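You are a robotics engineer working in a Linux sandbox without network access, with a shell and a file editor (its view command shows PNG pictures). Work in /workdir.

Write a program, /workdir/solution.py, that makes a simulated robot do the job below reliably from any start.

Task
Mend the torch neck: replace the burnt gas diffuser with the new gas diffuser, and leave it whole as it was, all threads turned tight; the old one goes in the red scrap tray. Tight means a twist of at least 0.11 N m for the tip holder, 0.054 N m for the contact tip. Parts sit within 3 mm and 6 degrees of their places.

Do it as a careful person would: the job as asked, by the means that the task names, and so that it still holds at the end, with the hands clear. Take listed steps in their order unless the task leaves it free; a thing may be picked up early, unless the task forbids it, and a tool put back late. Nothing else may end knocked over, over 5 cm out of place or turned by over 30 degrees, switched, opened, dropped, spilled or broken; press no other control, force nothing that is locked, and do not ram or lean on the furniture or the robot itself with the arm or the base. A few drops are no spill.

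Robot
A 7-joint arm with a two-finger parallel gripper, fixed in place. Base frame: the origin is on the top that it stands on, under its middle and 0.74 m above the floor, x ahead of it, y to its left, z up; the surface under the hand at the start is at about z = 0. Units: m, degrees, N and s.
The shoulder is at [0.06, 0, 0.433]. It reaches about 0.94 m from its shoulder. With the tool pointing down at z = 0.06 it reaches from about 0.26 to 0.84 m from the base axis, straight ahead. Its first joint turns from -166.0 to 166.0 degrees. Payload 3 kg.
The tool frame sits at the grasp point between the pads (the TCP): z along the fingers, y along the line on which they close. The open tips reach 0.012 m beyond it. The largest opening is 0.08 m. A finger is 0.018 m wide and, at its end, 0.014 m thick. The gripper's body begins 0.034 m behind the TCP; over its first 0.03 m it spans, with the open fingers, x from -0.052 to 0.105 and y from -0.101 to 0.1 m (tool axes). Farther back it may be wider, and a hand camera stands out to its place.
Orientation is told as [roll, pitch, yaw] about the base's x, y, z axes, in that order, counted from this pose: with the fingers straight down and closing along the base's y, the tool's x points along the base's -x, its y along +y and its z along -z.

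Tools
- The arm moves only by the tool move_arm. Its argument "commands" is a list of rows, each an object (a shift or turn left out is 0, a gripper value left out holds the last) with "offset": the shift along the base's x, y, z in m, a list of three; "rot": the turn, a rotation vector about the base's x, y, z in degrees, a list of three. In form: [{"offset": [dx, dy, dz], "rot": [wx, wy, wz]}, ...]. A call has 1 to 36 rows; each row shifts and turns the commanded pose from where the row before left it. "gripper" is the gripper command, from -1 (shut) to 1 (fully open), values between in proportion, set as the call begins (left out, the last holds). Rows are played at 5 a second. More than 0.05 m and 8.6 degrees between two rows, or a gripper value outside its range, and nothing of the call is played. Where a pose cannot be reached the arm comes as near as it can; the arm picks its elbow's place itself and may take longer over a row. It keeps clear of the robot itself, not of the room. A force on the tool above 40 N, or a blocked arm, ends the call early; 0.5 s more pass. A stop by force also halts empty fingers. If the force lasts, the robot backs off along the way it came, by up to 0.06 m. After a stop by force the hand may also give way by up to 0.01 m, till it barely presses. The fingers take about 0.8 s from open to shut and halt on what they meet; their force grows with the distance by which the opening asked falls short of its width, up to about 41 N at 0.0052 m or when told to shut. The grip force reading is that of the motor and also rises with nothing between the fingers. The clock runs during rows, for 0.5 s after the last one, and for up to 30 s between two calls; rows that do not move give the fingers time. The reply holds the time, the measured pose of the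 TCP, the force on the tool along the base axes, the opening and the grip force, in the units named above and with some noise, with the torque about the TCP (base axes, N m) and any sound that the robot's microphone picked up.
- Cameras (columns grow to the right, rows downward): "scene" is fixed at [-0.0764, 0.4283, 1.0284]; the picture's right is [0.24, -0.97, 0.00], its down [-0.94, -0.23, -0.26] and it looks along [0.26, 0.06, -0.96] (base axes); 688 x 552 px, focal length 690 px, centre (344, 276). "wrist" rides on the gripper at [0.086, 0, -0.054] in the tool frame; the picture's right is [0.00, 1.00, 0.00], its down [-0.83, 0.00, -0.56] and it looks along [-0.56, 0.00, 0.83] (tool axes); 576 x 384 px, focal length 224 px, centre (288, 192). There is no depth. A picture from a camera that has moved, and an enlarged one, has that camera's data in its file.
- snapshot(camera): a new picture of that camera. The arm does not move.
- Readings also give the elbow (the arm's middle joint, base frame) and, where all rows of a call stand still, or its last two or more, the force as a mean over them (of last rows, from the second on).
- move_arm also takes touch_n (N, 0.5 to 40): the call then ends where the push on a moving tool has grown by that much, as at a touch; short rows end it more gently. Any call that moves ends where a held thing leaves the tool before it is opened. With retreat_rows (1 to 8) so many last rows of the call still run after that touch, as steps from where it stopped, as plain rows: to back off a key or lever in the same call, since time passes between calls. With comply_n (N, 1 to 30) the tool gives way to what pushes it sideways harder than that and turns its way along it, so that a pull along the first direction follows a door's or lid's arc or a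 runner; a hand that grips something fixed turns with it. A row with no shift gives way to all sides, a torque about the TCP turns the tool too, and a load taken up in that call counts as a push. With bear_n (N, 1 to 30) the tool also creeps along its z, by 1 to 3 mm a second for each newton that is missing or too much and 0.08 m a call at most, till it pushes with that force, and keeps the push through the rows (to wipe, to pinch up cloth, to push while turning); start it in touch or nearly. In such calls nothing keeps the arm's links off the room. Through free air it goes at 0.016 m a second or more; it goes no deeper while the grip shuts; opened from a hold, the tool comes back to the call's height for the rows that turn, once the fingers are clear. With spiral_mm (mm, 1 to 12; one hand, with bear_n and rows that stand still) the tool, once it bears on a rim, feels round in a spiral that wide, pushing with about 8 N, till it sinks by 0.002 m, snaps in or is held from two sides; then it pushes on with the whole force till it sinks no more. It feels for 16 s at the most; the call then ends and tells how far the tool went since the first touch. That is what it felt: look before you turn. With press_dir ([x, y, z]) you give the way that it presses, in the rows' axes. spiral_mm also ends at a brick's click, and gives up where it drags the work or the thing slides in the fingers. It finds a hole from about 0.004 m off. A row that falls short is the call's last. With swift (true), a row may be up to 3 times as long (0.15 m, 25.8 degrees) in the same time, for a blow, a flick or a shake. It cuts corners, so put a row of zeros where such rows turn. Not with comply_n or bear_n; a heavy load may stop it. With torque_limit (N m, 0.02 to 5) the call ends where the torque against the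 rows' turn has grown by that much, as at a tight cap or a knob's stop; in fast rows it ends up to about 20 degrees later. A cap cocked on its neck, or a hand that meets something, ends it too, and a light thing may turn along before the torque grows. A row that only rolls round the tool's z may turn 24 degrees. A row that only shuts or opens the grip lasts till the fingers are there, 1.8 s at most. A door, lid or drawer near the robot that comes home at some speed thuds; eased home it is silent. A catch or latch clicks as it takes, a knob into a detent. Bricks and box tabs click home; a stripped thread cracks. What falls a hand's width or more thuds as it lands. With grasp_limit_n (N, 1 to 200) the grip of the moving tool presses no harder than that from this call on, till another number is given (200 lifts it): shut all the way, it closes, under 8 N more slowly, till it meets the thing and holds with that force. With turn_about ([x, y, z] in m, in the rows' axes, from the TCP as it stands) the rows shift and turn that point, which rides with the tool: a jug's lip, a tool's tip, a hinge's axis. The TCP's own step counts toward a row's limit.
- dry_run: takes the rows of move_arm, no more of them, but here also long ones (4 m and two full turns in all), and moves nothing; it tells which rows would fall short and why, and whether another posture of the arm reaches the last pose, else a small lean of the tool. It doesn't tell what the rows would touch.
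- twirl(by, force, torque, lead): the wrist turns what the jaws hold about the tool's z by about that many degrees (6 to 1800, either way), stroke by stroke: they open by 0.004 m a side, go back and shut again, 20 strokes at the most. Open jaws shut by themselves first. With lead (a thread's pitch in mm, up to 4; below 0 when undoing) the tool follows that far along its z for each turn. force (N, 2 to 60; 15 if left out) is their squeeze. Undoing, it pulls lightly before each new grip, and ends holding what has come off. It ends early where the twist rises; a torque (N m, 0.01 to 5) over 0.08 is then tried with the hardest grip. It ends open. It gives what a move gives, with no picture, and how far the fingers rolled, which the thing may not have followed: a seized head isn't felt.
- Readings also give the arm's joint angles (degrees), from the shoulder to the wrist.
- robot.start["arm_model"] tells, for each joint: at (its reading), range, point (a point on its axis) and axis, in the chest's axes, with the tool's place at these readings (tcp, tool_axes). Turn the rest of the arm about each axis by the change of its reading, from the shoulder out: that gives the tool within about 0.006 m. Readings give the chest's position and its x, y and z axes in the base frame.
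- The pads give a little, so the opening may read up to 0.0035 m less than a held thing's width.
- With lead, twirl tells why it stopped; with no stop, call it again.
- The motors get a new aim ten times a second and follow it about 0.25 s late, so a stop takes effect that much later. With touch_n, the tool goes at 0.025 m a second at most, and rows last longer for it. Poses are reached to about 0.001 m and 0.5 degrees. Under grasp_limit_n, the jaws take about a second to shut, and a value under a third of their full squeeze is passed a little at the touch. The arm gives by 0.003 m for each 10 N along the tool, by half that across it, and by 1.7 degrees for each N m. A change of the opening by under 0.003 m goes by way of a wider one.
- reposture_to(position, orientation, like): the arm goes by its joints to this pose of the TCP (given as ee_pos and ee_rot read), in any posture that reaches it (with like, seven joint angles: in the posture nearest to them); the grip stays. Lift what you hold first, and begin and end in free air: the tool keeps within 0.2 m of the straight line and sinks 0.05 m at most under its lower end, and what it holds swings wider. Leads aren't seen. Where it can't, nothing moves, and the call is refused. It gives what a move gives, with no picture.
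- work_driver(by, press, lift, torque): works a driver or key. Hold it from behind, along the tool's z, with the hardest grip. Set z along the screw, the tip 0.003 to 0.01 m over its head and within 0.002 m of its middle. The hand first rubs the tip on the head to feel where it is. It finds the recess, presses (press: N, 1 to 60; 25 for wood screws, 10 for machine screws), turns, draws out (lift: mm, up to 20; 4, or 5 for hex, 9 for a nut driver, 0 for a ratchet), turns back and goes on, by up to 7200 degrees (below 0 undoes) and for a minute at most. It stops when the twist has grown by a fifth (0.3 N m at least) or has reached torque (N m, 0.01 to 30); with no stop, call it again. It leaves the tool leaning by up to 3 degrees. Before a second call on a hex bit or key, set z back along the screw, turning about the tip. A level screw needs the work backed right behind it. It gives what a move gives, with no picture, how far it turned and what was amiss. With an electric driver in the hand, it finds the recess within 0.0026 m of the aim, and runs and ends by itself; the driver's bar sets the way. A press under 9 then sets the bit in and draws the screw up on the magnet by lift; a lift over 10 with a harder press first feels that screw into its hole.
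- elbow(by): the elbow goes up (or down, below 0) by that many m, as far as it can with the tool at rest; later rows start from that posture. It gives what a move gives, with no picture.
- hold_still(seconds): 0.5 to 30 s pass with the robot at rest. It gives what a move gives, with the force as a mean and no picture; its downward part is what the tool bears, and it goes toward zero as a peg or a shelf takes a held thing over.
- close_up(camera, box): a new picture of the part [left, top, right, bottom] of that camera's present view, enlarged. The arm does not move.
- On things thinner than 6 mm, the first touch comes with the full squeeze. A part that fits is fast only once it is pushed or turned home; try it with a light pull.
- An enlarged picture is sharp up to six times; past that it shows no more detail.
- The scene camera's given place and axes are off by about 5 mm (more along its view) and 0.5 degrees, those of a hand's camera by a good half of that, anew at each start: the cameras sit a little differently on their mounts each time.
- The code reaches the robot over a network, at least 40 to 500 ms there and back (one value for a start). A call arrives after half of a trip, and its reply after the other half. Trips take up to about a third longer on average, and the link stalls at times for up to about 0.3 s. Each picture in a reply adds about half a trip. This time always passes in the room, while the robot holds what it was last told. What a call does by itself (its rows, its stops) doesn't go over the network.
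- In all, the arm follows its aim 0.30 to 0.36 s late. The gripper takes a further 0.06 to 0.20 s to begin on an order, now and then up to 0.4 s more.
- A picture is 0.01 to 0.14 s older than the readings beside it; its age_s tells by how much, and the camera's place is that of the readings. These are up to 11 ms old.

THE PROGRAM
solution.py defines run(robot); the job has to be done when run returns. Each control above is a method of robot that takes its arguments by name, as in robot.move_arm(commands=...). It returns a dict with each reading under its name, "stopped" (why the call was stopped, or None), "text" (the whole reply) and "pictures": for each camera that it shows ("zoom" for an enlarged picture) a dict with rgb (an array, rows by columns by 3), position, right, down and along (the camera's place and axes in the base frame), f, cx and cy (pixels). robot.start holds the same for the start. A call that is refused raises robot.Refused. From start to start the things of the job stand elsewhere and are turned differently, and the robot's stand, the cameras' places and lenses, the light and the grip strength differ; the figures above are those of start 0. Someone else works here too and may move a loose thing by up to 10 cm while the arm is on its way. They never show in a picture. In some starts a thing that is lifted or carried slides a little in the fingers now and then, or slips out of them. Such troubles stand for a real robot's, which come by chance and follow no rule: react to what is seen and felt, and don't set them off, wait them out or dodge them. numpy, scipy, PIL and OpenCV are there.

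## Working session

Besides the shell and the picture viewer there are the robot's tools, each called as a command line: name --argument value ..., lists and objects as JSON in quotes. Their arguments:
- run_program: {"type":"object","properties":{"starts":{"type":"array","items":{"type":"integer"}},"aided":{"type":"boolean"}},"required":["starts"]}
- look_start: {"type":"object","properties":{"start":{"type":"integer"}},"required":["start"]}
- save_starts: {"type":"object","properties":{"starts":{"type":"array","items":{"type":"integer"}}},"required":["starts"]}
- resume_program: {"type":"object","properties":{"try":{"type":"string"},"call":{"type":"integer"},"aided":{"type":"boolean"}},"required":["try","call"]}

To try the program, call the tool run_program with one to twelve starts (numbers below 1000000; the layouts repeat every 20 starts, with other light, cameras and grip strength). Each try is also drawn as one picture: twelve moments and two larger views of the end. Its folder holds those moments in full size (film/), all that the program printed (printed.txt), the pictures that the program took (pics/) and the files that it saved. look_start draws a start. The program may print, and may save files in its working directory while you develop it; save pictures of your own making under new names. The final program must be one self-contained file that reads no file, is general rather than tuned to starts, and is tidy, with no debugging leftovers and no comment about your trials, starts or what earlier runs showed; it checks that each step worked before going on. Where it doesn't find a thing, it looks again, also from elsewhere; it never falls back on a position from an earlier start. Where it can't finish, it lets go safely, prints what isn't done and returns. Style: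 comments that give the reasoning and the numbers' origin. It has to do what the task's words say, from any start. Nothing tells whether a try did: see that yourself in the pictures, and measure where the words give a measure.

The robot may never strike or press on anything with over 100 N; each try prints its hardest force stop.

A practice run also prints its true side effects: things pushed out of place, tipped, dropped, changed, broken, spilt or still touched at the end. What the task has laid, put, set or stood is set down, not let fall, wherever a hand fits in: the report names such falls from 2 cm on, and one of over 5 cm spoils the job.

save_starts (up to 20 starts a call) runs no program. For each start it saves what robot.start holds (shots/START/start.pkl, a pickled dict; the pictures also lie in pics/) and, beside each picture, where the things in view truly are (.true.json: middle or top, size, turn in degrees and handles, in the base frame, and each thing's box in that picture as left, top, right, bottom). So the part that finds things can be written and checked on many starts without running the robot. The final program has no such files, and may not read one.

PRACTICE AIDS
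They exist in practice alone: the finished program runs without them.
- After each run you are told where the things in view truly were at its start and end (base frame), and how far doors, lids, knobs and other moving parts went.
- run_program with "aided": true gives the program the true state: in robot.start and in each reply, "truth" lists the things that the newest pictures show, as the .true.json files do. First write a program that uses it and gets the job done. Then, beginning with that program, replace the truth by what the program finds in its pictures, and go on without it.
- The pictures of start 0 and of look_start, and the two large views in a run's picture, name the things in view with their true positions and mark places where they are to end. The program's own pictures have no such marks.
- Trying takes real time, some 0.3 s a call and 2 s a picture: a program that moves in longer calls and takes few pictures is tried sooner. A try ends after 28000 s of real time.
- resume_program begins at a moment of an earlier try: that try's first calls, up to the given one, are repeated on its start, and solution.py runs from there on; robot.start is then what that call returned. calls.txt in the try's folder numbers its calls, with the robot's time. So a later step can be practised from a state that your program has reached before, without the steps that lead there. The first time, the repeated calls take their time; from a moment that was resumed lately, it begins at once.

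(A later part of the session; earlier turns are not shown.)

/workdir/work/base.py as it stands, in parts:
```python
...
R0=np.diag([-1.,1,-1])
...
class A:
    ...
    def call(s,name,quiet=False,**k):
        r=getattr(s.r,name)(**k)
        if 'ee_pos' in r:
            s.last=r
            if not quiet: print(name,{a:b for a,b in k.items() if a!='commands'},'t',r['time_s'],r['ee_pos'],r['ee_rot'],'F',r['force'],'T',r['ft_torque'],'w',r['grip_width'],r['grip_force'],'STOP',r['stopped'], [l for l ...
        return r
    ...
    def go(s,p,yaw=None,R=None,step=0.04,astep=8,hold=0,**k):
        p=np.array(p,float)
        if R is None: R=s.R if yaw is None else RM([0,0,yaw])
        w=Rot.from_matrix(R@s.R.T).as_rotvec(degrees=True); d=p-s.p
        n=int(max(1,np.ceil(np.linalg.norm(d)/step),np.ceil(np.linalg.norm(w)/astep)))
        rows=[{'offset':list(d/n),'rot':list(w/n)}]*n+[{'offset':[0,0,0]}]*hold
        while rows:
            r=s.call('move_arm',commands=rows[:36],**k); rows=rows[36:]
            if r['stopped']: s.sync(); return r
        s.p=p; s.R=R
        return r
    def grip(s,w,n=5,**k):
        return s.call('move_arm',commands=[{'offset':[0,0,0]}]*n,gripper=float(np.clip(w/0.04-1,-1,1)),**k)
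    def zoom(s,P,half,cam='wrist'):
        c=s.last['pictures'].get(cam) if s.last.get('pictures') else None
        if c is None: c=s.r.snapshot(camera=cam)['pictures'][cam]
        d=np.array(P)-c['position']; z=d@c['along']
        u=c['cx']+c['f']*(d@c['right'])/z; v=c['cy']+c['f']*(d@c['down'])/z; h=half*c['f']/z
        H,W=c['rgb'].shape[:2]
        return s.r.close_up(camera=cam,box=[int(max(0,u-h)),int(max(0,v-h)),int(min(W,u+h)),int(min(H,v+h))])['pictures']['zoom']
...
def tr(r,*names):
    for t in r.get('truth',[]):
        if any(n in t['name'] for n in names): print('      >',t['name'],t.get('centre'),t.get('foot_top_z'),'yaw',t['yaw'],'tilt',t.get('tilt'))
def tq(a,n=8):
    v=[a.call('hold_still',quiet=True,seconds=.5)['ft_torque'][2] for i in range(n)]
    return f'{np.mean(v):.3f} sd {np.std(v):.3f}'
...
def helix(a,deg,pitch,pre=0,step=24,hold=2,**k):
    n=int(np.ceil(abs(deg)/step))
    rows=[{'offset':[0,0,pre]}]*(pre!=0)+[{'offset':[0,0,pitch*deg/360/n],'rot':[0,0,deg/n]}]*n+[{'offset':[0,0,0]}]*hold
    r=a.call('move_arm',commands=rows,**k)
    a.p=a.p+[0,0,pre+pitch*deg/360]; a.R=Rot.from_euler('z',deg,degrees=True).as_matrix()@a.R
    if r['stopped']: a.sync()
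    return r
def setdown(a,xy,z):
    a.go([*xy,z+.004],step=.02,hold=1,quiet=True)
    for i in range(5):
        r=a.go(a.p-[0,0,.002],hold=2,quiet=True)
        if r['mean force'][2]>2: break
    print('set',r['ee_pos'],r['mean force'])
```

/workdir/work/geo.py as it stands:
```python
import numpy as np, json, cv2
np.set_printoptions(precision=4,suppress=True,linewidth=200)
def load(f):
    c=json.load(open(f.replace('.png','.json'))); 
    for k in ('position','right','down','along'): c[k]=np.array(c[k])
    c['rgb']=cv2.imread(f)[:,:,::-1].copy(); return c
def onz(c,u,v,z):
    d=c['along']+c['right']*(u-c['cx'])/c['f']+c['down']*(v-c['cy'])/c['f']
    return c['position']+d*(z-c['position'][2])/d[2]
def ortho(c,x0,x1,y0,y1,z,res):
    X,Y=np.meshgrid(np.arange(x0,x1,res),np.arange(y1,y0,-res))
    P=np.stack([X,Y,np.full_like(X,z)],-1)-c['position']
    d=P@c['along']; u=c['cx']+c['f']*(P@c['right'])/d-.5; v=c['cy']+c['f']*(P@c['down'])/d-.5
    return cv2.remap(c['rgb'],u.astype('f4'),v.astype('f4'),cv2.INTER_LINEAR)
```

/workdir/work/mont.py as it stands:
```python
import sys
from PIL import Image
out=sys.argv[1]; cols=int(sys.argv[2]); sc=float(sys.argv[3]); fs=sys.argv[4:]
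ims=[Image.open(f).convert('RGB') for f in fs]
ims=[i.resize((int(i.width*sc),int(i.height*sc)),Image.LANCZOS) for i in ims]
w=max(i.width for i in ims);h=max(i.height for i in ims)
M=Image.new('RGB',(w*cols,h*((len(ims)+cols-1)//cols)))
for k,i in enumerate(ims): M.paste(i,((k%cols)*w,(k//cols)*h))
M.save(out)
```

View /workdir/work/a.png

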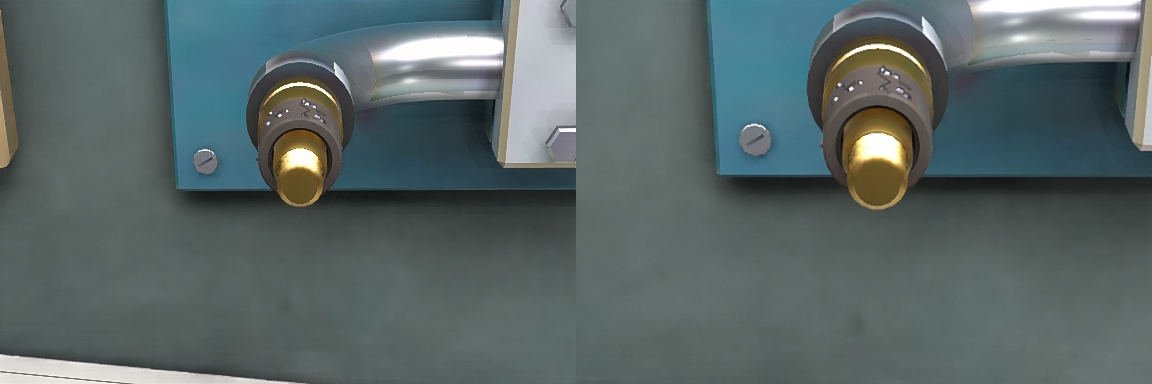

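```bash
cd /workdir; sed -n 95,108p runs/011*/calls.txt; cat > work/e2.py <<'E'
def run(robot):
    a=A(robot); Q=dict(quiet=False)
    T=np.array([.24,.5,0])
    print(a.p)
    a.go([.25,.21,.18],yaw=0,**Q); r=a.go([.25,.21,.0315],step=.02,hold=1); print(r['text'],r['stopped'])
    tr(robot.snapshot(camera='wrist'),'ring')
E
cat work/base.py work/e2.py > solution.py
```

```text
95 161.7 s close_up
96 163.7 s move_arm
97 167.0 s move_arm
98 170.4 s move_arm
99 171.5 s move_arm
100 173.0 s move_arm
101 174.6 s move_arm
102 176.2 s move_arm
103 177.8 s move_arm
104 179.3 s move_arm
105 180.9 s move_arm
106 182.8 s move_arm
107 185.4 s move_arm
108 187.2 s move_arm
```

resume_program --try "010_start7" --call 97 --aided true

```text
start 7: the program ran to its end; ended at 172 s after 3 calls; force stops 0; side effects: torch ring is still touched; picture: runs/012_start7/film.png
truly, at the start (base frame, m): new gas diffuser middle [0.311, 0.308, 0.008], turned -133.0 degrees; contact tip middle [0.24, 0.5, 0.161], turned -90.0 degrees; gas nozzle middle [0.24, 0.5, 0.133], turned -90.0 degrees; red scrap tray top [0.198, 0.765, 0.004], turned -73.0 degrees; leaflet middle [0.459, 0.561, 0.133], turned -96.0 degrees
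truly, at the end (base frame, m): new gas diffuser middle [0.311, 0.308, 0.008], turned -133.0 degrees; spatter ring middle [0.248, 0.211, 0.166], turned -90.0 degrees; tip holder middle [0.25, 0.266, 0.027], turned 91.0 degrees; contact tip middle [0.25, 0.266, 0.05], turned 91.0 degrees; gas nozzle middle [0.251, 0.378, 0.063], turned -90.0 degrees; burnt gas diffuser middle [0.24, 0.5, 0.108], turned -90.0 degrees; red scrap tray top [0.198, 0.765, 0.004], turned -73.0 degrees; leaflet middle [0.459, 0.561, 0.133], turned -96.0 degrees
[0.2412 0.4997 0.1699]
move_arm {} t 170.4 [0.2492, 0.2104, 0.1799] [0.1, 0.0, -0.1] F [-0.2, -1.1, 0.0] T [-0.03, 0.02, 0.0] w 0.018 45.1 STOP None []
move_arm {} t 171.5 [0.2493, 0.2107, 0.1752] [0.0, 0.1, -0.1] F [0.7, 0.2, -0.4] T [-0.03, -0.02, 0.03] w 0.018 45.1 STOP None ["out of reach, approached as far as the arm can: row 1 (row 1: the arm would meet the robot's body; short by 0.014 m and 0.0 degrees)"]
time_s: 171.5
ee_pos: [0.2493, 0.2107, 0.1752]
ee_rot: [0.0, 0.1, -0.1]
force: [0.7, 0.2, -0.4]
ft_torque: [-0.03, -0.02, 0.03]
grip_width: 0.018
grip_force: 45.1
joint angles: [111.1, -6.5, -75.4, 173.8, -38.4, 10.0, 74.0]
elbow: [0.1406, 0.0151, 0.7492]
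out of reach, approached as far as the arm can: row 1 (row 1: the arm would meet the robot's body; short by 0.014 m and 0.0 degrees)
joints allow a turn about the tool's z of: [40.0, 0.0]
chest position: [-0.0001, 0.0001, 0.433]
chest axes: [[1.0, 0.0, 0.0], [0.0, 1.0, 0.0], [0.0, 0.0, 1.0]] None
      > spatter ring [0.248, 0.211, 0.166] [0.162, 0.171] yaw -90.0 tilt 0
```

```bash
cd /workdir; sed -i "s/if r\['stopped'\]: s.sync(); return r/if 'out of reach' in r['text']: raise RuntimeError(r['text'])\n            if r['stopped']: s.sync(); return r/" work/base.py; cat > work/e2.py <<'E'
def run(robot):
    a=A(robot); Q=dict(quiet=True)
    T=np.array([.24,.5,0])
    r=a.call('reposture_to',position=[.25,.21,.18],orientation=[0,0,0],like=[40,-20,0,160,0,40,40]); print(r['joint angles']); a.p=np.array([.25,.21,.18]);a.R=R0
    r=robot.dry_run(commands=[{'offset':[0,0,-.15]},{'offset':[0,-.1,0]},{'offset':[-.1,0,0]}]); print(r)
    setdown(a,[.25,.21],.0275); a.grip(.035,1,**Q)
    a.go([.25,.21,.18],**Q); a.go(T+[0,0,.17],**Q); a.go(T+[0,0,.114],step=.02,hold=1,**Q)
    a.grip(0,1); a.go(T+[0,0,.18],step=.01)
    a.zoom(T+[0,0,.14],.04)
    a.go([.198,.765,.18],**Q); setdown(a,[.198,.765],.018); a.grip(.04,1,**Q);a.go([.198,.765,.2],**Q)
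    a.go([.311,.308,.2],**Q); tr(robot.snapshot(camera='wrist'),'ring','diff');a.go([.311,.308,.014],step=.03,hold=1); a.grip(0,1)
    a.go([.311,.308,.17],**Q); a.go(T+[0,0,.165],hold=1); a.zoom(T+[0,0,.14],.03)
    a.go(T+[0,0,.12],step=.005,touch_n=5)
    setdown(a,T[:2],.114); a.grip(.035,1,**Q); a.go(T+[0,0,.18],**Q)
    a.go([.25,.21,.18],**Q);a.go([.25,.21,.0275],step=.03,hold=1,**Q);a.grip(0,1);a.go([.25,.21,.18],**Q)
    a.go(T+[0,0,.165],hold=1); a.go(T+[0,0,.135],step=.005,touch_n=5)
    setdown(a,T[:2],.1295); a.grip(.035,1,**Q); a.go(T+[0,0,.18],**Q)
    tr(robot.snapshot(camera='wrist'),'ring','diff')
    a.go([.25,.266,.18],**Q);a.go([.25,.266,.0387],step=.03,hold=1,**Q);a.grip(0,1);a.go([.25,.266,.19],**Q)
    a.go(T+[0,0,.19],yaw=120,**Q);a.go(a.p,yaw=240,**Q)
    r=a.go(T+[0,0,.168],hold=2); print(r['joint angles'])
    tr(robot.snapshot(camera='wrist'),'tip')
E
cat work/base.py work/e2.py > solution.py
```

```text
(no output)
```

resume_program --try "010_start7" --call 97 --aided true

```text
start 7: the program crashed; ended at 176 s after 3 calls; force stops 0; side effects: torch ring is still touched; picture: runs/013_start7/film.png
truly, at the start (base frame, m): new gas diffuser middle [0.311, 0.308, 0.008], turned -133.0 degrees; contact tip middle [0.24, 0.5, 0.161], turned -90.0 degrees; gas nozzle middle [0.24, 0.5, 0.133], turned -90.0 degrees; red scrap tray top [0.198, 0.765, 0.004], turned -73.0 degrees; leaflet middle [0.459, 0.561, 0.133], turned -96.0 degrees
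truly, at the end (base frame, m): new gas diffuser middle [0.311, 0.308, 0.008], turned -133.0 degrees; spatter ring middle [0.249, 0.21, 0.035], turned -90.0 degrees; tip holder middle [0.25, 0.266, 0.027], turned 91.0 degrees; contact tip middle [0.25, 0.266, 0.05], turned 91.0 degrees; gas nozzle middle [0.251, 0.378, 0.063], turned -90.0 degrees; burnt gas diffuser middle [0.24, 0.5, 0.108], turned -90.0 degrees; red scrap tray top [0.198, 0.765, 0.004], turned -73.0 degrees; leaflet middle [0.459, 0.561, 0.133], turned -96.0 degrees
clear posture reaches the last pose from here; it does with the tool turned by [0.0, 30.0, 0.0] degrees about the base axes)", 'truth': [{'name': 'new gas diffuser', 'centre': [0.311, 0.308, 0.008], 'size': [0.019, 0.019, 0.016], 'yaw': -133.0, 'tilt': 0, 'foot_top_z': [0.0, 0.016]}, {'name': 'spatter ring', 'centre': [0.249, 0.21, 0.171], 'size': [0.019, 0.019, 0.009], 'yaw': -90.0, 'tilt': 0, 'foot_top_z': [0.167, 0.176]}, {'name': 'tip holder', 'centre': [0.25, 0.266, 0.027], 'size': [0.018, 0.018, 0.026], 'yaw': 91.0, 'tilt': 0, 'foot_top_z': [0.014, 0.04]}, {'name': 'contact tip', 'centre': [0.25, 0.266, 0.05], 'size': [0.012, 0.012, 0.037], 'yaw': 91.0, 'tilt': 0, 'foot_top_z': [0.031, 0.068]}, {'name': 'gas nozzle', 'centre': [0.251, 0.378, 0.063], 'size': [0.027, 0.027, 0.097], 'yaw': -90.0, 'tilt': 0, 'foot_top_z': [0.014, 0.111]}, {'name': 'burnt gas diffuser', 'centre': [0.24, 0.5, 0.108], 'size': [0.019, 0.019, 0.016], 'yaw': -90.0, 'tilt': 0, 'foot_top_z': [0.1, 0.116]}, {'name': 'red scrap tray', 'top': [0.198, 0.765, 0.004], 'size': [0.12, 0.086], 'yaw': -73.0}, {'name': 'leaflet', 'centre': [0.459, 0.561, 0.133], 'size': [0.42, 0.193, 0.265], 'yaw': -96.0, 'tilt': 0, 'foot_top_z': [0.0, 0.265]}], 'pictures': {}}
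Traceback (most recent call last):
  File "solution.py", line 72, in run
    setdown(a,[.25,.21],.0275); a.grip(.035,1,**Q)
    ~~~~~~~^^^^^^^^^^^^^^^^^^^
  File "solution.py", line 62, in setdown
    a.go([*xy,z+.004],step=.02,hold=1,quiet=True)
    ~~~~^^^^^^^^^^^^^^^^^^^^^^^^^^^^^^^^^^^^^^^^^
  File "solution.py", line 26, in go
    if 'out of reach' in r['text']: raise RuntimeError(r['text'])
                                    ^^^^^^^^^^^^^^^^^^^^^^^^^^^^^
RuntimeError: time_s: 175.5
ee_pos: [0.2502, 0.2103, 0.0431]
ee_rot: [0.0, 0.0, 0.2]
force: [0.6, 0.3, -0.2]
ft_torque: [-0.04, -0.02, 0.03]
grip_width: 0.018
grip_force: 45.1
joint angles: [-52.6, -56.7, 133.4, 153.9, 114.3, 41.8, -24.2]
elbow: [-0.0704, 0.2711, 0.5592]
out of reach, approached as far as the arm can: row 8 (row 8: the arm would meet the robot's body; short by 0.012 m and 0.0 degrees)
joints allow a turn about the tool's z of: [160.0, -100.0]
chest position: [-0.0001, 0.0001, 0.433]
chest axes: [[1.0, 0.0, 0.0], [0.0, 1.0, 0.0], [0.0, 0.0, 1.0]]
```

```bash
cd /workdir; head -c 1800 runs/013*/printed.txt| sed 's/move_arm//; s/STOP None//'; tail -3 runs/013*/calls.txt; python3 work/mont.py work/a.png 2 1 $(ls runs/013_start7/pics/*zoom*.png | tail -2)
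```

```text
reposture_to {'position': [0.25, 0.21, 0.18], 'orientation': [0, 0, 0], 'like': [40, -20, 0, 160, 0, 40, 40]} t 171.4 [0.2505, 0.2098, 0.1798] [0.0, 0.0, 0.2] F [-0.4, -1.1, 0.1] T [-0.02, 0.0, -0.01] w 0.018 45.1  []
[-8.7, -8.1, 69.3, 173.8, 39.9, 11.8, 20.9]
{'stopped': None, 'text': "would fall short: row 1, 2, 3 (row 1: the arm would meet the robot's body; short by 0.014 m and 0.0 degrees; no clear posture reaches the last pose from here; it does with the tool turned by [0.0, 30.0, 0.0] degrees about the base axes)", 'would fall short': "row 1, 2, 3 (row 1: the arm would meet the robot's body; short by 0.014 m and 0.0 degrees; no clear posture reaches the last pose from here; it does with the tool turned by [0.0, 30.0, 0.0] degrees about the base axes)", 'truth': [{'name': 'new gas diffuser', 'centre': [0.311, 0.308, 0.008], 'size': [0.019, 0.019, 0.016], 'yaw': -133.0, 'tilt': 0, 'foot_top_z': [0.0, 0.016]}, {'name': 'spatter ring', 'centre': [0.249, 0.21, 0.171], 'size': [0.019, 0.019, 0.009], 'yaw': -90.0, 'tilt': 0, 'foot_top_z': [0.167, 0.176]}, {'name': 'tip holder', 'centre': [0.25, 0.266, 0.027], 'size': [0.018, 0.018, 0.026], 'yaw': 91.0, 'tilt': 0, 'foot_top_z': [0.014, 0.04]}, {'name': 'contact tip', 'centre': [0.25, 0.266, 0.05], 'size': [0.012, 0.012, 0.037], 'yaw': 91.0, 'tilt': 0, 'foot_top_z': [0.031, 0.068]}, {'name': 'gas nozzle', 'centre': [0.251, 0.378, 0.063], 'size': [0.027, 0.027, 0.097], 'yaw': -90.0, 'tilt': 0, 'foot_top_z': [0.014, 0.111]}, {'name': 'burnt gas diffuser', 'centre': [0.24, 0.5, 0.108], 'size': [0.019, 0.019, 0.016], 'yaw': -90.0, 'tilt': 0, 'foot_top_z': [0.1, 0.116]}, {'name': 'red scrap tray', 'top': [0.198, 0.765, 0.004], 'size': [0.12, 0.086], 'yaw': -73.0}, {'name': 'leaflet', 'centre': [0.459, 0.561, 0.133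], '98 171.4 s reposture_to
99 171.7 s dry_run
100 175.5 s move_armls: cannot access 'runs/013_start7/pics/*zoom*.png': No such file or directory
Traceback (most recent call last):
  File "/workdir/work/mont.py", line 6, in <module>
    w=max(i.width for i in ims);h=max(i.height for i in ims)
ValueError: max() iterable argument is empty
```

View /workdir/work/a.png

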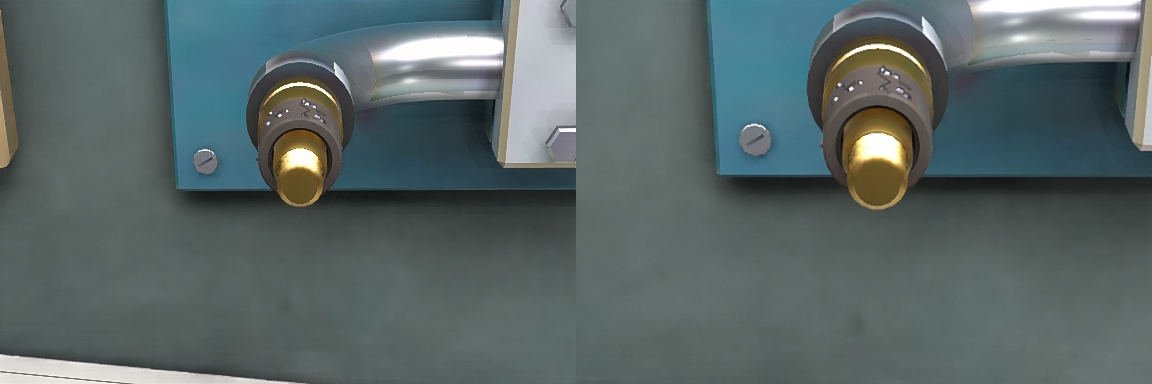

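```bash
cd /workdir/work; rm a.png; python3 -c "
from geo import *
for s,pts in [(0,[(531,338)]),(1,[(581,267),(640,461)]),(8,[(446,68),(574,190),(586,160)]),(16,[(581,241),(600,48)]),(17,[(481,240),(646,417)]),(14,[(443,203),(628,260),(665,172),(615,243)]),(2,[(88,215),(278,180),(235,117)])]:
    c=load(f'../shots/{s}/pics/000_scene.png')
    print(s,[onz(c,*p,.1) for p in pts])
ims=[]
for s in (8,9,14,16,17,1):
    c=load(f'../shots/{s}/pics/000_scene.png')
    o=ortho(c,-.45,.45,-.45,.45,.1,.002)
    for k in range(-4,5):
        cv2.line(o,(225+k*50,0),(225+k*50,450),(255,255,0),1);cv2.line(o,(0,225+k*50),(450,225+k*50),(255,255,0),1)
    ims.append(o[:450,:450])
cv2.imwrite('a.png',np.vstack([np.hstack(ims[:3]),np.hstack(ims[3:])])[:,:,::-1])
"
```

```text
0 [array([0.1464, 0.2209, 0.1   ])]
1 [array([0.1513, 0.2281, 0.1   ]), array([-0.1787,  0.2231,  0.1   ])]
8 [array([0.1504, 0.2216, 0.1   ]), array([-0.1764,  0.2172,  0.1   ]), array([-0.1508,  0.1592,  0.1   ])]
16 [array([0.1666, 0.2164, 0.1   ]), array([ 0.1595, -0.1296,  0.1   ])]
17 [array([0.1541, 0.2352, 0.1   ]), array([-0.1757,  0.2306,  0.1   ])]
14 [array([0.1315, 0.2216, 0.1   ]), array([-0.2078,  0.219 ,  0.1   ]), array([-0.2104, -0.1232,  0.1   ]), array([-0.1781,  0.1812,  0.1   ])]
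2 [array([ 0.1193, -0.1356,  0.1   ]), array([0.14  , 0.2155, 0.1   ]), array([-0.1755,  0.2218,  0.1   ])]
```

View /workdir/work/a.png

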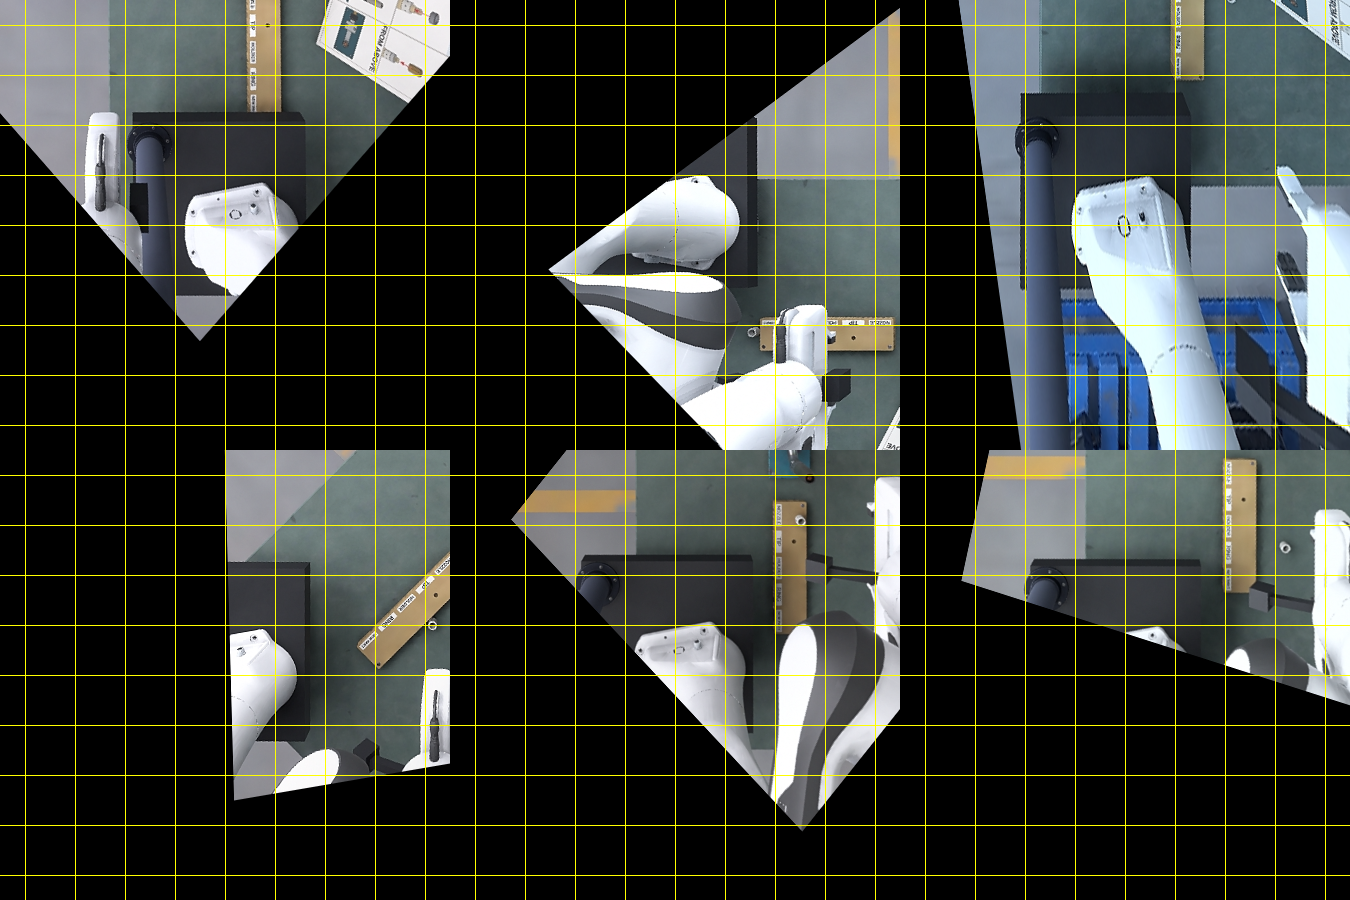

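```bash
cd /workdir; python3 - <<'E'
s=open('work/e2.py').read()
i=s.index("    r=a.call('reposture_to'"); j=s.index("    setdown(a,[.25,.21]")
s=s[:i]+"    a.go([.12,.42,.18],yaw=0,**Q)\n"+s[j:]
s=s.replace("[.25,.21],.0275","[.12,.42],.0135").replace(".25,.21,.0275",".12,.42,.0135").replace(".25,.21",".12,.42")
open('work/e2.py','w').write(s)
E
cat work/base.py work/e2.py > solution.py
```

```text
(no output)
```

resume_program --try "010_start7" --call 97 --aided true

```text
start 7: the program crashed; ended at 197 s after 17 calls; force stops 0; side effects: torch burnt is still touched; picture: runs/014_start7/film.png
truly, at the start (base frame, m): new gas diffuser middle [0.311, 0.308, 0.008], turned -133.0 degrees; contact tip middle [0.24, 0.5, 0.161], turned -90.0 degrees; gas nozzle middle [0.24, 0.5, 0.133], turned -90.0 degrees; red scrap tray top [0.198, 0.765, 0.004], turned -73.0 degrees; leaflet middle [0.459, 0.561, 0.133], turned -96.0 degrees
truly, at the end (base frame, m): spatter ring middle [0.118, 0.421, 0.005], turned -90.0 degrees; gas nozzle middle [0.251, 0.378, 0.063], turned -90.0 degrees; burnt gas diffuser middle [0.198, 0.764, 0.013], turned -90.0 degrees; red scrap tray top [0.198, 0.765, 0.004], turned -73.0 degrees; scrap tray middle [0.198, 0.765, 0.015], turned -73.0 degrees; leaflet middle [0.459, 0.561, 0.133], turned -96.0 degrees
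set [0.1192, 0.4209, 0.0133] [0.18, -0.94, 3.0]
move_arm {'gripper': -1.0} t 183.8 [0.2398, 0.5, 0.1121] [0.0, 0.0, 0.2] F [-0.5, -2.0, 1.0] T [-0.03, 0.01, 0.0] w 0.0182 45.3 STOP None ['mean force: [0.02, -1.27, 0.62]']
move_arm {} t 186.2 [0.2396, 0.5003, 0.1787] [0.0, 0.0, 0.3] F [0.8, 1.0, 0.1] T [-0.02, 0.02, 0.01] w 0.0182 45.3 STOP None []
Traceback (most recent call last):
  File "solution.py", line 75, in run
    a.go([.198,.765,.18],**Q); setdown(a,[.198,.765],.018); a.grip(.04,1,**Q);a.go([.198,.765,.2],**Q)
                               ~~~~~~~^^^^^^^^^^^^^^^^^^^^
  File "solution.py", line 64, in setdown
    r=a.go(a.p-[0,0,.002],hold=2,quiet=True)
  File "solution.py", line 26, in go
    if 'out of reach' in r['text']: raise RuntimeError(r['text'])
                                    ^^^^^^^^^^^^^^^^^^^^^^^^^^^^^
RuntimeError: time_s: 197.2
ee_pos: [0.1972, 0.7638, 0.017]
ee_rot: [0.0, 0.0, 0.3]
force: [0.0, 0.1, -0.5]
ft_torque: [0.0, -0.01, -0.01]
grip_width: 0.0182
grip_force: 45.2
joint angles: [82.6, 93.9, -10.4, 24.1, 11.7, 62.4, 77.5]
elbow: [0.1143, 0.3058, 0.3321]
out of reach, approached as far as the arm can: row 1 (row 1: the arm is stretched; short by 0.003 m and 0.0 degrees)
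joints allow a turn about the tool's z of: [40.0, -290.0]
chest position: [-0.0001, 0.0001, 0.433]
chest axes: [[1.0, 0.0, 0.0], [0.0, 1.0, 0.0], [0.0, 0.0, 1.0]]
```

```bash
cd /workdir; head -c 800 runs/014*/printed.txt| sed 's/move_arm//; s/STOP None//'; tail -3 runs/014*/calls.txt; python3 work/mont.py work/a.png 2 1 $(ls runs/014_start7/pics/*zoom*.png | tail -2)
```

```text
set [0.1192, 0.4209, 0.0133] [0.18, -0.94, 3.0]
 {'gripper': -1.0} t 183.8 [0.2398, 0.5, 0.1121] [0.0, 0.0, 0.2] F [-0.5, -2.0, 1.0] T [-0.03, 0.01, 0.0] w 0.0182 45.3  ['mean force: [0.02, -1.27, 0.62]']
 {} t 186.2 [0.2396, 0.5003, 0.1787] [0.0, 0.0, 0.3] F [0.8, 1.0, 0.1] T [-0.02, 0.02, 0.01] w 0.0182 45.3  []
Traceback (most recent call last):
  File "solution.py", line 75, in run
    a.go([.198,.765,.18],**Q); setdown(a,[.198,.765],.018); a.grip(.04,1,**Q);a.go([.198,.765,.2],**Q)
113 196.0 s move_arm
114 197.2 s move_arm
```

```bash
cd /workdir; python3 - <<'E'
s=open('work/e2.py').read()
i=s.index("    a.go([.12,.42,.18],yaw=0,**Q)"); j=s.index("a.grip(.04,1,**Q)")
s=s[:i]+"    "+s[j:]
open('work/e2.py','w').write(s)
E
cat work/base.py work/e2.py > solution.py
```

```text
(no output)
```

resume_program --try "014_start7" --call 113 --aided true

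```text
start 7: the program crashed; ended at 199 s after 2 calls; force stops 0; side effects: none; picture: runs/015_start7/film.png
truly, at the start (base frame, m): new gas diffuser middle [0.311, 0.308, 0.008], turned -133.0 degrees; contact tip middle [0.24, 0.5, 0.161], turned -90.0 degrees; gas nozzle middle [0.24, 0.5, 0.133], turned -90.0 degrees; red scrap tray top [0.198, 0.765, 0.004], turned -73.0 degrees; leaflet middle [0.459, 0.561, 0.133], turned -96.0 degrees
truly, at the end (base frame, m): spatter ring middle [0.118, 0.421, 0.005], turned -90.0 degrees; burnt gas diffuser middle [0.197, 0.764, 0.012], turned -90.0 degrees; red scrap tray top [0.198, 0.765, 0.004], turned -73.0 degrees; scrap tray middle [0.198, 0.765, 0.015], turned -73.0 degrees; leaflet middle [0.459, 0.561, 0.133], turned -96.0 degrees
Traceback (most recent call last):
  File "solution.py", line 70, in run
    a.grip(.04,1,**Q);a.go([.198,.765,.2],**Q)
                      ~~~~^^^^^^^^^^^^^^^^^^^^
  File "solution.py", line 26, in go
    if 'out of reach' in r['text']: raise RuntimeError(r['text'])
                                    ^^^^^^^^^^^^^^^^^^^^^^^^^^^^^
RuntimeError: time_s: 198.5
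ee_pos: [0.198, 0.767, 0.077]
ee_rot: [-0.1, -0.1, 0.3]
force: [0.3, -1.2, 0.6]
ft_torque: [0.01, 0.0, -0.04]
grip_width: 0.0401
grip_force: 0.1
joint angles: [80.5, 98.9, -10.5, 5.9, 10.6, 75.3, 79.1]
elbow: [0.126, 0.2934, 0.3046]
out of reach, approached as far as the arm can: row 2 (row 2: joint 2, 4 at its end (1 is at the shoulder); short by 0.013 m and 0.0 degrees)
joints allow a turn about the tool's z of: [40.0, -280.0]
chest position: [-0.0001, 0.0001, 0.433]
chest axes: [[1.0, 0.0, 0.0], [0.0, 1.0, 0.0], [0.0, 0.0, 1.0]]
```

```bash
cd /workdir; head -c 500 runs/015*/printed.txt| sed 's/move_arm//; s/STOP None//'; tail -3 runs/015*/calls.txt
```

```text
Traceback (most recent call last):
  File "solution.py", line 70, in run
    a.grip(.04,1,**Q);a.go([.198,.765,.2],**Q)
                      ~~~~^^^^^^^^^^^^^^^^^^^^
  File "solution.py", line 26, in go
    if 'out of reach' in r['text']: raise RuntimeError(r['text'])
114 197.0 s move_arm
115 198.5 s move_arm
```

```bash
cd /workdir; sed -n 105,112p runs/014*/calls.txt; python3 - <<'E'
s=open('work/e2.py').read()
s=s.replace("    a.grip(.04,1,**Q);a.go([.198,.765,.2],**Q)","    a.go([.187,.732,.18],**Q); setdown(a,[.187,.732],.017); a.grip(.025,1,**Q);a.go([.187,.732,.18],**Q)")
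s=s.replace("a.go([.311,.308,.2],**Q);","a.go([.24,.5,.2],**Q);a.grip(.04,1,**Q);a.go([.311,.308,.2],**Q);")
open('work/e2.py','w').write(s)
E
cat work/base.py work/e2.py > solution.py
```

```text
105 182.1 s move_arm
106 183.8 s move_arm
107 186.2 s move_arm
108 186.6 s snapshot
109 187.1 s close_up
110 189.6 s move_arm
111 192.6 s move_arm
112 194.2 s move_arm
```

resume_program --try "014_start7" --call 108 --aided true

```text
start 7: the program ran to its end; ended at 268 s after 45 calls; force stops 0; side effects: torch holder is still touched; picture: runs/016_start7/film.png
truly, at the start (base frame, m): new gas diffuser middle [0.311, 0.308, 0.008], turned -133.0 degrees; contact tip middle [0.24, 0.5, 0.161], turned -90.0 degrees; gas nozzle middle [0.24, 0.5, 0.133], turned -90.0 degrees; red scrap tray top [0.198, 0.765, 0.004], turned -73.0 degrees; leaflet middle [0.459, 0.561, 0.133], turned -96.0 degrees
truly, at the end (base frame, m): new gas diffuser middle [0.241, 0.5, 0.108], turned -133.0 degrees; spatter ring middle [0.24, 0.5, 0.121], turned -90.0 degrees; tip holder middle [0.241, 0.499, 0.156], turned -29.0 degrees; contact tip middle [0.241, 0.499, 0.179], turned -29.0 degrees; gas nozzle middle [0.251, 0.378, 0.063], turned -90.0 degrees; burnt gas diffuser middle [0.187, 0.732, 0.012], turned -90.0 degrees; red scrap tray top [0.198, 0.765, 0.004], turned -73.0 degrees; leaflet middle [0.459, 0.561, 0.133], turned -96.0 degrees; scrap tray middle [0.198, 0.765, 0.015], turned -73.0 degrees
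set [0.1867, 0.7324, 0.0164] [-0.24, -1.22, 4.04]
      > new gas diffuser [0.311, 0.308, 0.008] [0.0, 0.016] yaw -133.0 tilt 0
move_arm {} t 211.5 [0.3089, 0.3081, 0.0143] [0.0, 0.0, 0.2] F [-0.1, -0.7, 0.2] T [0.0, -0.01, -0.02] w 0.04 0.1 STOP None []
move_arm {'gripper': -1.0} t 213.0 [0.309, 0.3081, 0.0145] [0.0, 0.0, 0.2] F [-0.3, 0.4, -0.2] T [-0.01, 0.01, -0.02] w 0.0177 44.9 STOP None ['mean force: [-0.08, 0.01, 0.16]']
move_arm {} t 217.1 [0.2388, 0.5, 0.1652] [-0.1, -0.1, 0.2] F [-0.1, -0.2, 0.1] T [0.0, 0.01, -0.01] w 0.0177 44.9 STOP None []
move_arm {'touch_n': 5} t 220.7 [0.2388, 0.5001, 0.1352] [-0.2, -0.1, 0.2] F [-1.0, 0.2, 0.4] T [-0.03, 0.02, 0.01] w 0.0177 45.0 STOP stopped in row 9: the force on the tool changed by as much as was asked; the commanded pose now lies on the row's line, as far along as the tool got ["stopped in row 9: the force on the tool changed by as much as was asked; the commanded pose now lies on the row's line, as far along as the tool got"]
set [0.2388, 0.5, 0.1143] [-5.17, -0.42, 2.45]
move_arm {'gripper': -1.0} t 234.2 [0.1203, 0.4195, 0.0124] [-0.1, -0.1, 0.2] F [-0.5, -0.8, 1.2] T [0.01, -0.02, -0.01] w 0.0177 44.8 STOP None ['mean force: [-0.02, 0.05, -0.02]']
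move_arm {} t 238.2 [0.2407, 0.5006, 0.1642] [-0.1, -0.1, 0.2] F [0.7, -0.1, -0.5] T [-0.02, 0.02, -0.03] w 0.0177 45.2 STOP None []
move_arm {'touch_n': 5} t 240.3 [0.2408, 0.4993, 0.1343] [-0.1, -0.1, 0.2] F [-0.2, -0.1, -1.1] T [-0.01, 0.01, 0.02] w 0.0177 44.3 STOP None []
set [0.2414, 0.4999, 0.1284] [2.07, 0.63, 3.54]
      > new gas diffuser [0.241, 0.5, 0.108] [0.1, 0.116] yaw -133.0 tilt 0
      > spatter ring [0.24, 0.5, 0.121] [0.116, 0.125] yaw -90.0 tilt 0
      > burnt gas diffuser [0.187, 0.732, 0.012] [0.004, 0.02] yaw -90.0 tilt 0
move_arm {'gripper': -1.0} t 255.8 [0.2504, 0.2652, 0.038] [-0.1, -0.1, 0.2] F [0.1, -0.1, -0.6] T [-0.01, 0.0, 0.0] w 0.016 44.8 STOP None ['mean force: [-0.06, -0.11, 0.0]']
move_arm {} t 267.1 [0.2408, 0.499, 0.1671] [0.1, 0.1, -119.9] F [0.2, 0.0, -0.6] T [-0.02, -0.01, -0.01] w 0.016 45.3 STOP None ['mean force: [-0.3, 0.19, -0.75]']
[56.7, 25.0, 12.2, 130.4, -12.1, 25.5, -161.4]
      > tip holder [0.241, 0.499, 0.156] [0.143, 0.169] yaw -29.0 tilt 0
      > contact tip [0.241, 0.499, 0.179] [0.16, 0.197] yaw -29.0 tilt 0
```

```bash
cd /workdir; tail -3 runs/016*/calls.txt
```

```text
151 265.6 s move_arm
152 267.1 s move_arm
153 267.5 s snapshot
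```

```bash
cd /workdir; cat > work/e2.py <<'E'
def run(robot):
    a=A(robot); Q=dict(quiet=True)
    T=np.array([.24,.5,0])
    a.p=T+[0,0,.168]
    for i in range(10):
        r=a.go(a.p-[0,0,.002],hold=2)
        if r['mean force'][2]>3: break
    tr(robot.snapshot(camera='wrist'),'holder')
    for i in range(7):
        r=helix(a,-300,.0015,torque_limit=.08)
        tr(robot.snapshot(camera='wrist'),'holder')
        if r['stopped']: break
        a.grip(.028,1,quiet=True)
        a.go([.24,.5,a.last['ee_pos'][2]],quiet=True)
        helix(a,300,0,hold=0,quiet=True)
        a.grip(0,1,quiet=True)
E
cat work/base.py work/e2.py > solution.py
```

```text
(no output)
```

resume_program --try "016_start7" --call 153 --aided true

```text
start 7: the program ran to its end; ended at 369 s after 51 calls; force stops 1, the hardest at 40 N; side effects: torch holder is still touched; torch tip is still touched; picture: runs/017_start7/film.png
truly, at the start (base frame, m): new gas diffuser middle [0.311, 0.308, 0.008], turned -133.0 degrees; contact tip middle [0.24, 0.5, 0.161], turned -90.0 degrees; gas nozzle middle [0.24, 0.5, 0.133], turned -90.0 degrees; red scrap tray top [0.198, 0.765, 0.004], turned -73.0 degrees; leaflet middle [0.459, 0.561, 0.133], turned -96.0 degrees
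truly, at the end (base frame, m): new gas diffuser middle [0.241, 0.5, 0.108], turned -134.0 degrees; spatter ring middle [0.24, 0.5, 0.121], turned -61.0 degrees; tip holder middle [0.24, 0.5, 0.14], turned 28.0 degrees; contact tip middle [0.24, 0.5, 0.162], turned 28.0 degrees; gas nozzle middle [0.251, 0.378, 0.063], turned -90.0 degrees; burnt gas diffuser middle [0.187, 0.732, 0.012], turned -90.0 degrees; red scrap tray top [0.198, 0.765, 0.004], turned -73.0 degrees; leaflet middle [0.459, 0.561, 0.133], turned -96.0 degrees; scrap tray middle [0.198, 0.765, 0.015], turned -73.0 degrees
0.4997, 0.1535] [-0.2, 0.2, -119.9] F [-1.9, 1.8, 1.4] T [0.04, 0.0, 0.01] w 0.016 45.1 STOP None ['mean force: [-1.77, 1.93, 1.05]', 'stops so far: 1, the hardest at 40 N']
move_arm {} t 279.7 [0.2399, 0.4997, 0.1535] [-0.1, 0.2, -119.9] F [-1.9, -2.3, 7.3] T [-0.01, 0.02, -0.02] w 0.016 45.1 STOP None ['mean force: [-1.84, -2.56, 7.36]', 'stops so far: 1, the hardest at 40 N']
      > tip holder [0.24, 0.5, 0.143] [0.13, 0.156] yaw -28.0 tilt 0
move_arm {'torque_limit': 0.08} t 284.2 [0.2403, 0.4996, 0.1526] [-0.1, 0.2, -60.0] F [-2.0, 1.0, 7.6] T [-0.02, 0.0, -0.01] w 0.016 45.0 STOP None ['mean force: [-3.07, 0.46, 7.56]', 'stops so far: 1, the hardest at 40 N']
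      > tip holder [0.24, 0.5, 0.142] [0.129, 0.155] yaw 32.0 tilt 0
move_arm {'torque_limit': 0.08} t 296.9 [0.2403, 0.4997, 0.1502] [-0.2, 0.1, -60.3] F [1.6, 2.4, 0.0] T [0.0, 0.07, 0.01] w 0.0163 44.9 STOP None ['mean force: [1.46, 2.65, 0.02]', 'stops so far: 1, the hardest at 40 N']
      > tip holder [0.24, 0.5, 0.141] [0.128, 0.154] yaw 92.0 tilt 0
move_arm {'torque_limit': 0.08} t 309.2 [0.2403, 0.4996, 0.1478] [0.0, 0.2, -60.1] F [-2.7, 0.9, 0.2] T [0.01, 0.03, -0.02] w 0.0166 45.2 STOP None ['mean force: [-2.21, 2.6, 0.13]', 'stops so far: 1, the hardest at 40 N']
      > tip holder [0.24, 0.5, 0.14] [0.127, 0.153] yaw 155.0 tilt 0
move_arm {'torque_limit': 0.08} t 321.5 [0.2404, 0.4994, 0.1462] [0.0, -0.1, -59.9] F [1.3, 1.5, 2.4] T [-0.02, 0.03, -0.03] w 0.0175 45.0 STOP None ['mean force: [0.8, 1.83, 2.69]', 'stops so far: 1, the hardest at 40 N']
      > tip holder [0.24, 0.5, 0.139] [0.126, 0.152] yaw -65.0 tilt 0
move_arm {'torque_limit': 0.08} t 334.0 [0.2401, 0.5, 0.1462] [-0.1, 0.2, -60.0] F [-3.7, 0.8, 7.7] T [-0.04, 0.0, 0.02] w 0.0165 45.5 STOP None ['mean force: [-2.94, 0.75, 7.9]', 'stops so far: 1, the hardest at 40 N']
      > tip holder [0.24, 0.5, 0.139] [0.126, 0.152] yaw -93.0 tilt 0
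move_arm {'torque_limit': 0.08} t 346.9 [0.2401, 0.5002, 0.1459] [0.1, 0.1, -59.3] F [-1.1, -0.4, 8.1] T [-0.07, 0.02, -0.01] w 0.0171 45.3 STOP None ['mean force: [-1.8, 0.08, 7.53]', 'stops so far: 1, the hardest at 40 N']
      > tip holder [0.24, 0.5, 0.139] [0.126, 0.152] yaw -166.0 tilt 0
move_arm {'torque_limit': 0.08} t 360.0 [0.2401, 0.4997, 0.1458] [0.0, 0.0, -59.9] F [-0.8, -2.6, 8.3] T [-0.1, -0.01, 0.0] w 0.0166 44.8 STOP None ['mean force: [-1.61, -2.48, 8.38]', 'stops so far: 1, the hardest at 40 N']
      > tip holder [0.24, 0.5, 0.139] [0.126, 0.152] yaw 161.0 tilt 0
```

```bash
cd /workdir; tail -3 runs/017*/calls.txt; head -c 1200 runs/017*/printed.txt| sed 's/move_arm//; s/STOP None//'
```

```text
202 363.5 s move_arm
203 367.0 s move_arm
204 368.6 s move_arm
 {} t 268.8 [0.2405, 0.4987, 0.1646] [-0.1, 0.2, -120.0] F [-0.4, -1.1, -0.4] T [0.0, 0.01, 0.02] w 0.016 44.8  ['mean force: [-0.14, -0.01, -0.76]', 'stops so far: 1, the hardest at 40 N']
 {} t 270.4 [0.2406, 0.4987, 0.1624] [-0.1, 0.2, -120.0] F [-1.0, -0.5, 0.1] T [0.0, 0.02, -0.03] w 0.016 45.7  ['mean force: [0.05, 0.09, -0.65]', 'stops so far: 1, the hardest at 40 N']
 {} t 271.9 [0.2406, 0.4984, 0.1611] [-0.1, 0.2, -120.0] F [0.2, 0.8, -1.6] T [-0.01, -0.02, 0.01] w 0.016 44.7  ['mean force: [0.52, -0.04, -0.99]', 'stops so far: 1, the hardest at 40 N']
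 {} t 273.5 [0.2405, 0.4986, 0.1588] [-0.1, 0.2, -120.0] F [0.7, -0.3, 0.1] T [0.01, 0.02, 0.03] w 0.016 45.5  ['mean force: [0.09, -0.33, -0.77]', 'stops so far: 1, the hardest at 40 N']
 {} t 275.0 [0.2404, 0.4987, 0.1564] [-0.1, 0.2, -120.0] F [0.3, 0.1, -0.5] T [0.0, -0.01, 0.01] w 0.016 44.6  ['mean force: [0.18, 0.29, -0.77]', 'stops so far: 1, the hardest at 40 N']
 {} t 276.5 [0.2399, 0.4995, 0.1539] [-0.1, 0.1, -120.0] F [0.4, 0.0, -0.3] T [0.0, 0.0, 0.0] w 0.016 45.4  ['mean force: [0.44, 0.06, -0.52]', 'stops so f
```

```bash
cd /workdir; sed -i "s/'chest axes',/'chest axes','stops so far',/" work/base.py; cat > work/e2.py <<'E'
def run(robot):
    a=A(robot); Q=dict(quiet=True)
    T=np.array([.24,.5,0])
    a.p=T+[0,0,.168]
    r=a.go(T+[0,0,.156],step=.003,**Q)
    for i in range(10):
        r=a.go(a.p-[0,0,.002],hold=2,**Q)
        if r['mean force'][2]>3: break
    print(r['ee_pos'],r['mean force'],a.p)
    z=r['ee_pos'][2]+.002
    for i in range(7):
        r=helix(a,-300,.00125,torque_limit=.06,hold=0)
        tr(robot.snapshot(camera='wrist'),'holder')
        if r['stopped']: break
        z-=.00125*300/360
        a.grip(.028,1,quiet=True)
        a.go([.24,.5,z],quiet=True)
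        helix(a,300,0,hold=0,quiet=True)
        a.grip(0,1,quiet=True)
    for lim in (.12,.16,.2):
        helix(a,-40,0,step=2,torque_limit=lim,hold=0); print(tq(a,3))
        tr(robot.snapshot(camera='wrist'),'holder')
    a.grip(.028,1,quiet=True)
    a.go(T+[0,0,.168],step=.01,hold=1); a.grip(0,1)
    for lim in (.05,.08,.12):
        helix(a,-30,0,step=2,torque_limit=lim,hold=0); print(tq(a,3))
        tr(robot.snapshot(camera='wrist'),'tip')
    for lim in (.05,.08,.12,.16):
        helix(a,20,0,step=2,torque_limit=lim,hold=0); print(tq(a,3))
        tr(robot.snapshot(camera='wrist'),'tip')
E
cat work/base.py work/e2.py > solution.py
```

```text
(no output)
```

resume_program --try "016_start7" --call 153 --aided true

```text
start 7: the program ran to its end; ended at 394 s after 82 calls; force stops 0; side effects: torch tip is still touched; picture: runs/018_start7/film.png
truly, at the start (base frame, m): new gas diffuser middle [0.311, 0.308, 0.008], turned -133.0 degrees; contact tip middle [0.24, 0.5, 0.161], turned -90.0 degrees; gas nozzle middle [0.24, 0.5, 0.133], turned -90.0 degrees; red scrap tray top [0.198, 0.765, 0.004], turned -73.0 degrees; leaflet middle [0.459, 0.561, 0.133], turned -96.0 degrees
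truly, at the end (base frame, m): new gas diffuser middle [0.241, 0.5, 0.108], turned -134.0 degrees; spatter ring middle [0.24, 0.5, 0.121], turned -60.0 degrees; tip holder middle [0.24, 0.5, 0.138], turned -39.0 degrees; contact tip middle [0.24, 0.5, 0.161], turned 2.0 degrees; gas nozzle middle [0.251, 0.378, 0.063], turned -90.0 degrees; burnt gas diffuser middle [0.187, 0.732, 0.012], turned -90.0 degrees; red scrap tray top [0.198, 0.765, 0.004], turned -73.0 degrees; leaflet middle [0.459, 0.561, 0.133], turned -96.0 degrees; scrap tray middle [0.198, 0.765, 0.015], turned -73.0 degrees
02, -0.09] w 0.0107 45.2 STOP stopped in row 3: the torque grew by the amount asked; the commanded pose is now the measured one ['stopped in row 3: the torque grew by the amount asked; the commanded pose is now the measured one']
-0.003 sd 0.012
      > tip holder [0.24, 0.5, 0.138] [0.125, 0.151] yaw -40.0 tilt 0
      > contact tip [0.24, 0.5, 0.161] [0.142, 0.179] yaw -39.0 tilt 0
move_arm {'torque_limit': 0.12} t 361.5 [0.2398, 0.5001, 0.1672] [0.0, -0.2, -23.3] F [-0.2, -0.2, 0.6] T [0.03, 0.03, -0.09] w 0.0107 44.9 STOP stopped in row 3: the torque grew by the amount asked; the commanded pose is now the measured one ['stopped in row 3: the torque grew by the amount asked; the commanded pose is now the measured one']
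-0.037 sd 0.005
      > tip holder [0.24, 0.5, 0.138] [0.125, 0.151] yaw -41.0 tilt 0
      > contact tip [0.24, 0.5, 0.161] [0.142, 0.179] yaw -40.0 tilt 0
move_arm {'torque_limit': 0.05} t 367.3 [0.2398, 0.5001, 0.1672] [0.0, -0.2, -22.9] F [-0.4, 0.7, 0.5] T [-0.02, -0.01, 0.02] w 0.0107 44.7 STOP stopped in row 2: the torque grew by the amount asked; the commanded pose is now the measured one ['stopped in row 2: the torque grew by the amount asked; the commanded pose is now the measured one']
0.037 sd 0.017
      > tip holder [0.24, 0.5, 0.138] [0.125, 0.151] yaw -40.0 tilt 0
      > contact tip [0.24, 0.5, 0.161] [0.142, 0.179] yaw -39.0 tilt 0
move_arm {'torque_limit': 0.08} t 373.1 [0.2398, 0.5001, 0.1672] [0.0, -0.2, -21.8] F [0.2, -0.5, -0.5] T [0.01, 0.02, 0.07] w 0.0107 45.0 STOP stopped in row 3: the torque grew by the amount asked; the commanded pose is now the measured one ['stopped in row 3: the torque grew by the amount asked; the commanded pose is now the measured one']
0.037 sd 0.033
      > tip holder [0.24, 0.5, 0.138] [0.125, 0.151] yaw -40.0 tilt 0
      > contact tip [0.24, 0.5, 0.161] [0.142, 0.179] yaw -38.0 tilt 0
move_arm {'torque_limit': 0.12} t 381.6 [0.2398, 0.5, 0.1673] [0.0, -0.2, -2.3] F [0.0, 0.2, 0.0] T [0.01, 0.0, -0.02] w 0.0107 45.2 STOP None []
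-0.013 sd 0.025
      > tip holder [0.24, 0.5, 0.138] [0.125, 0.151] yaw -39.0 tilt 0
      > contact tip [0.24, 0.5, 0.161] [0.142, 0.179] yaw -19.0 tilt 0
move_arm {'torque_limit': 0.16} t 389.2 [0.2398, 0.4998, 0.1673] [0.0, -0.2, 17.7] F [0.0, -1.2, 0.4] T [0.03, -0.01, -0.02] w 0.0107 44.5 STOP None []
-0.010 sd 0.028
      > tip holder [0.24, 0.5, 0.138] [0.125, 0.151] yaw -39.0 tilt 0
      > contact tip [0.24, 0.5, 0.161] [0.142, 0.179] yaw 2.0 tilt 0
```

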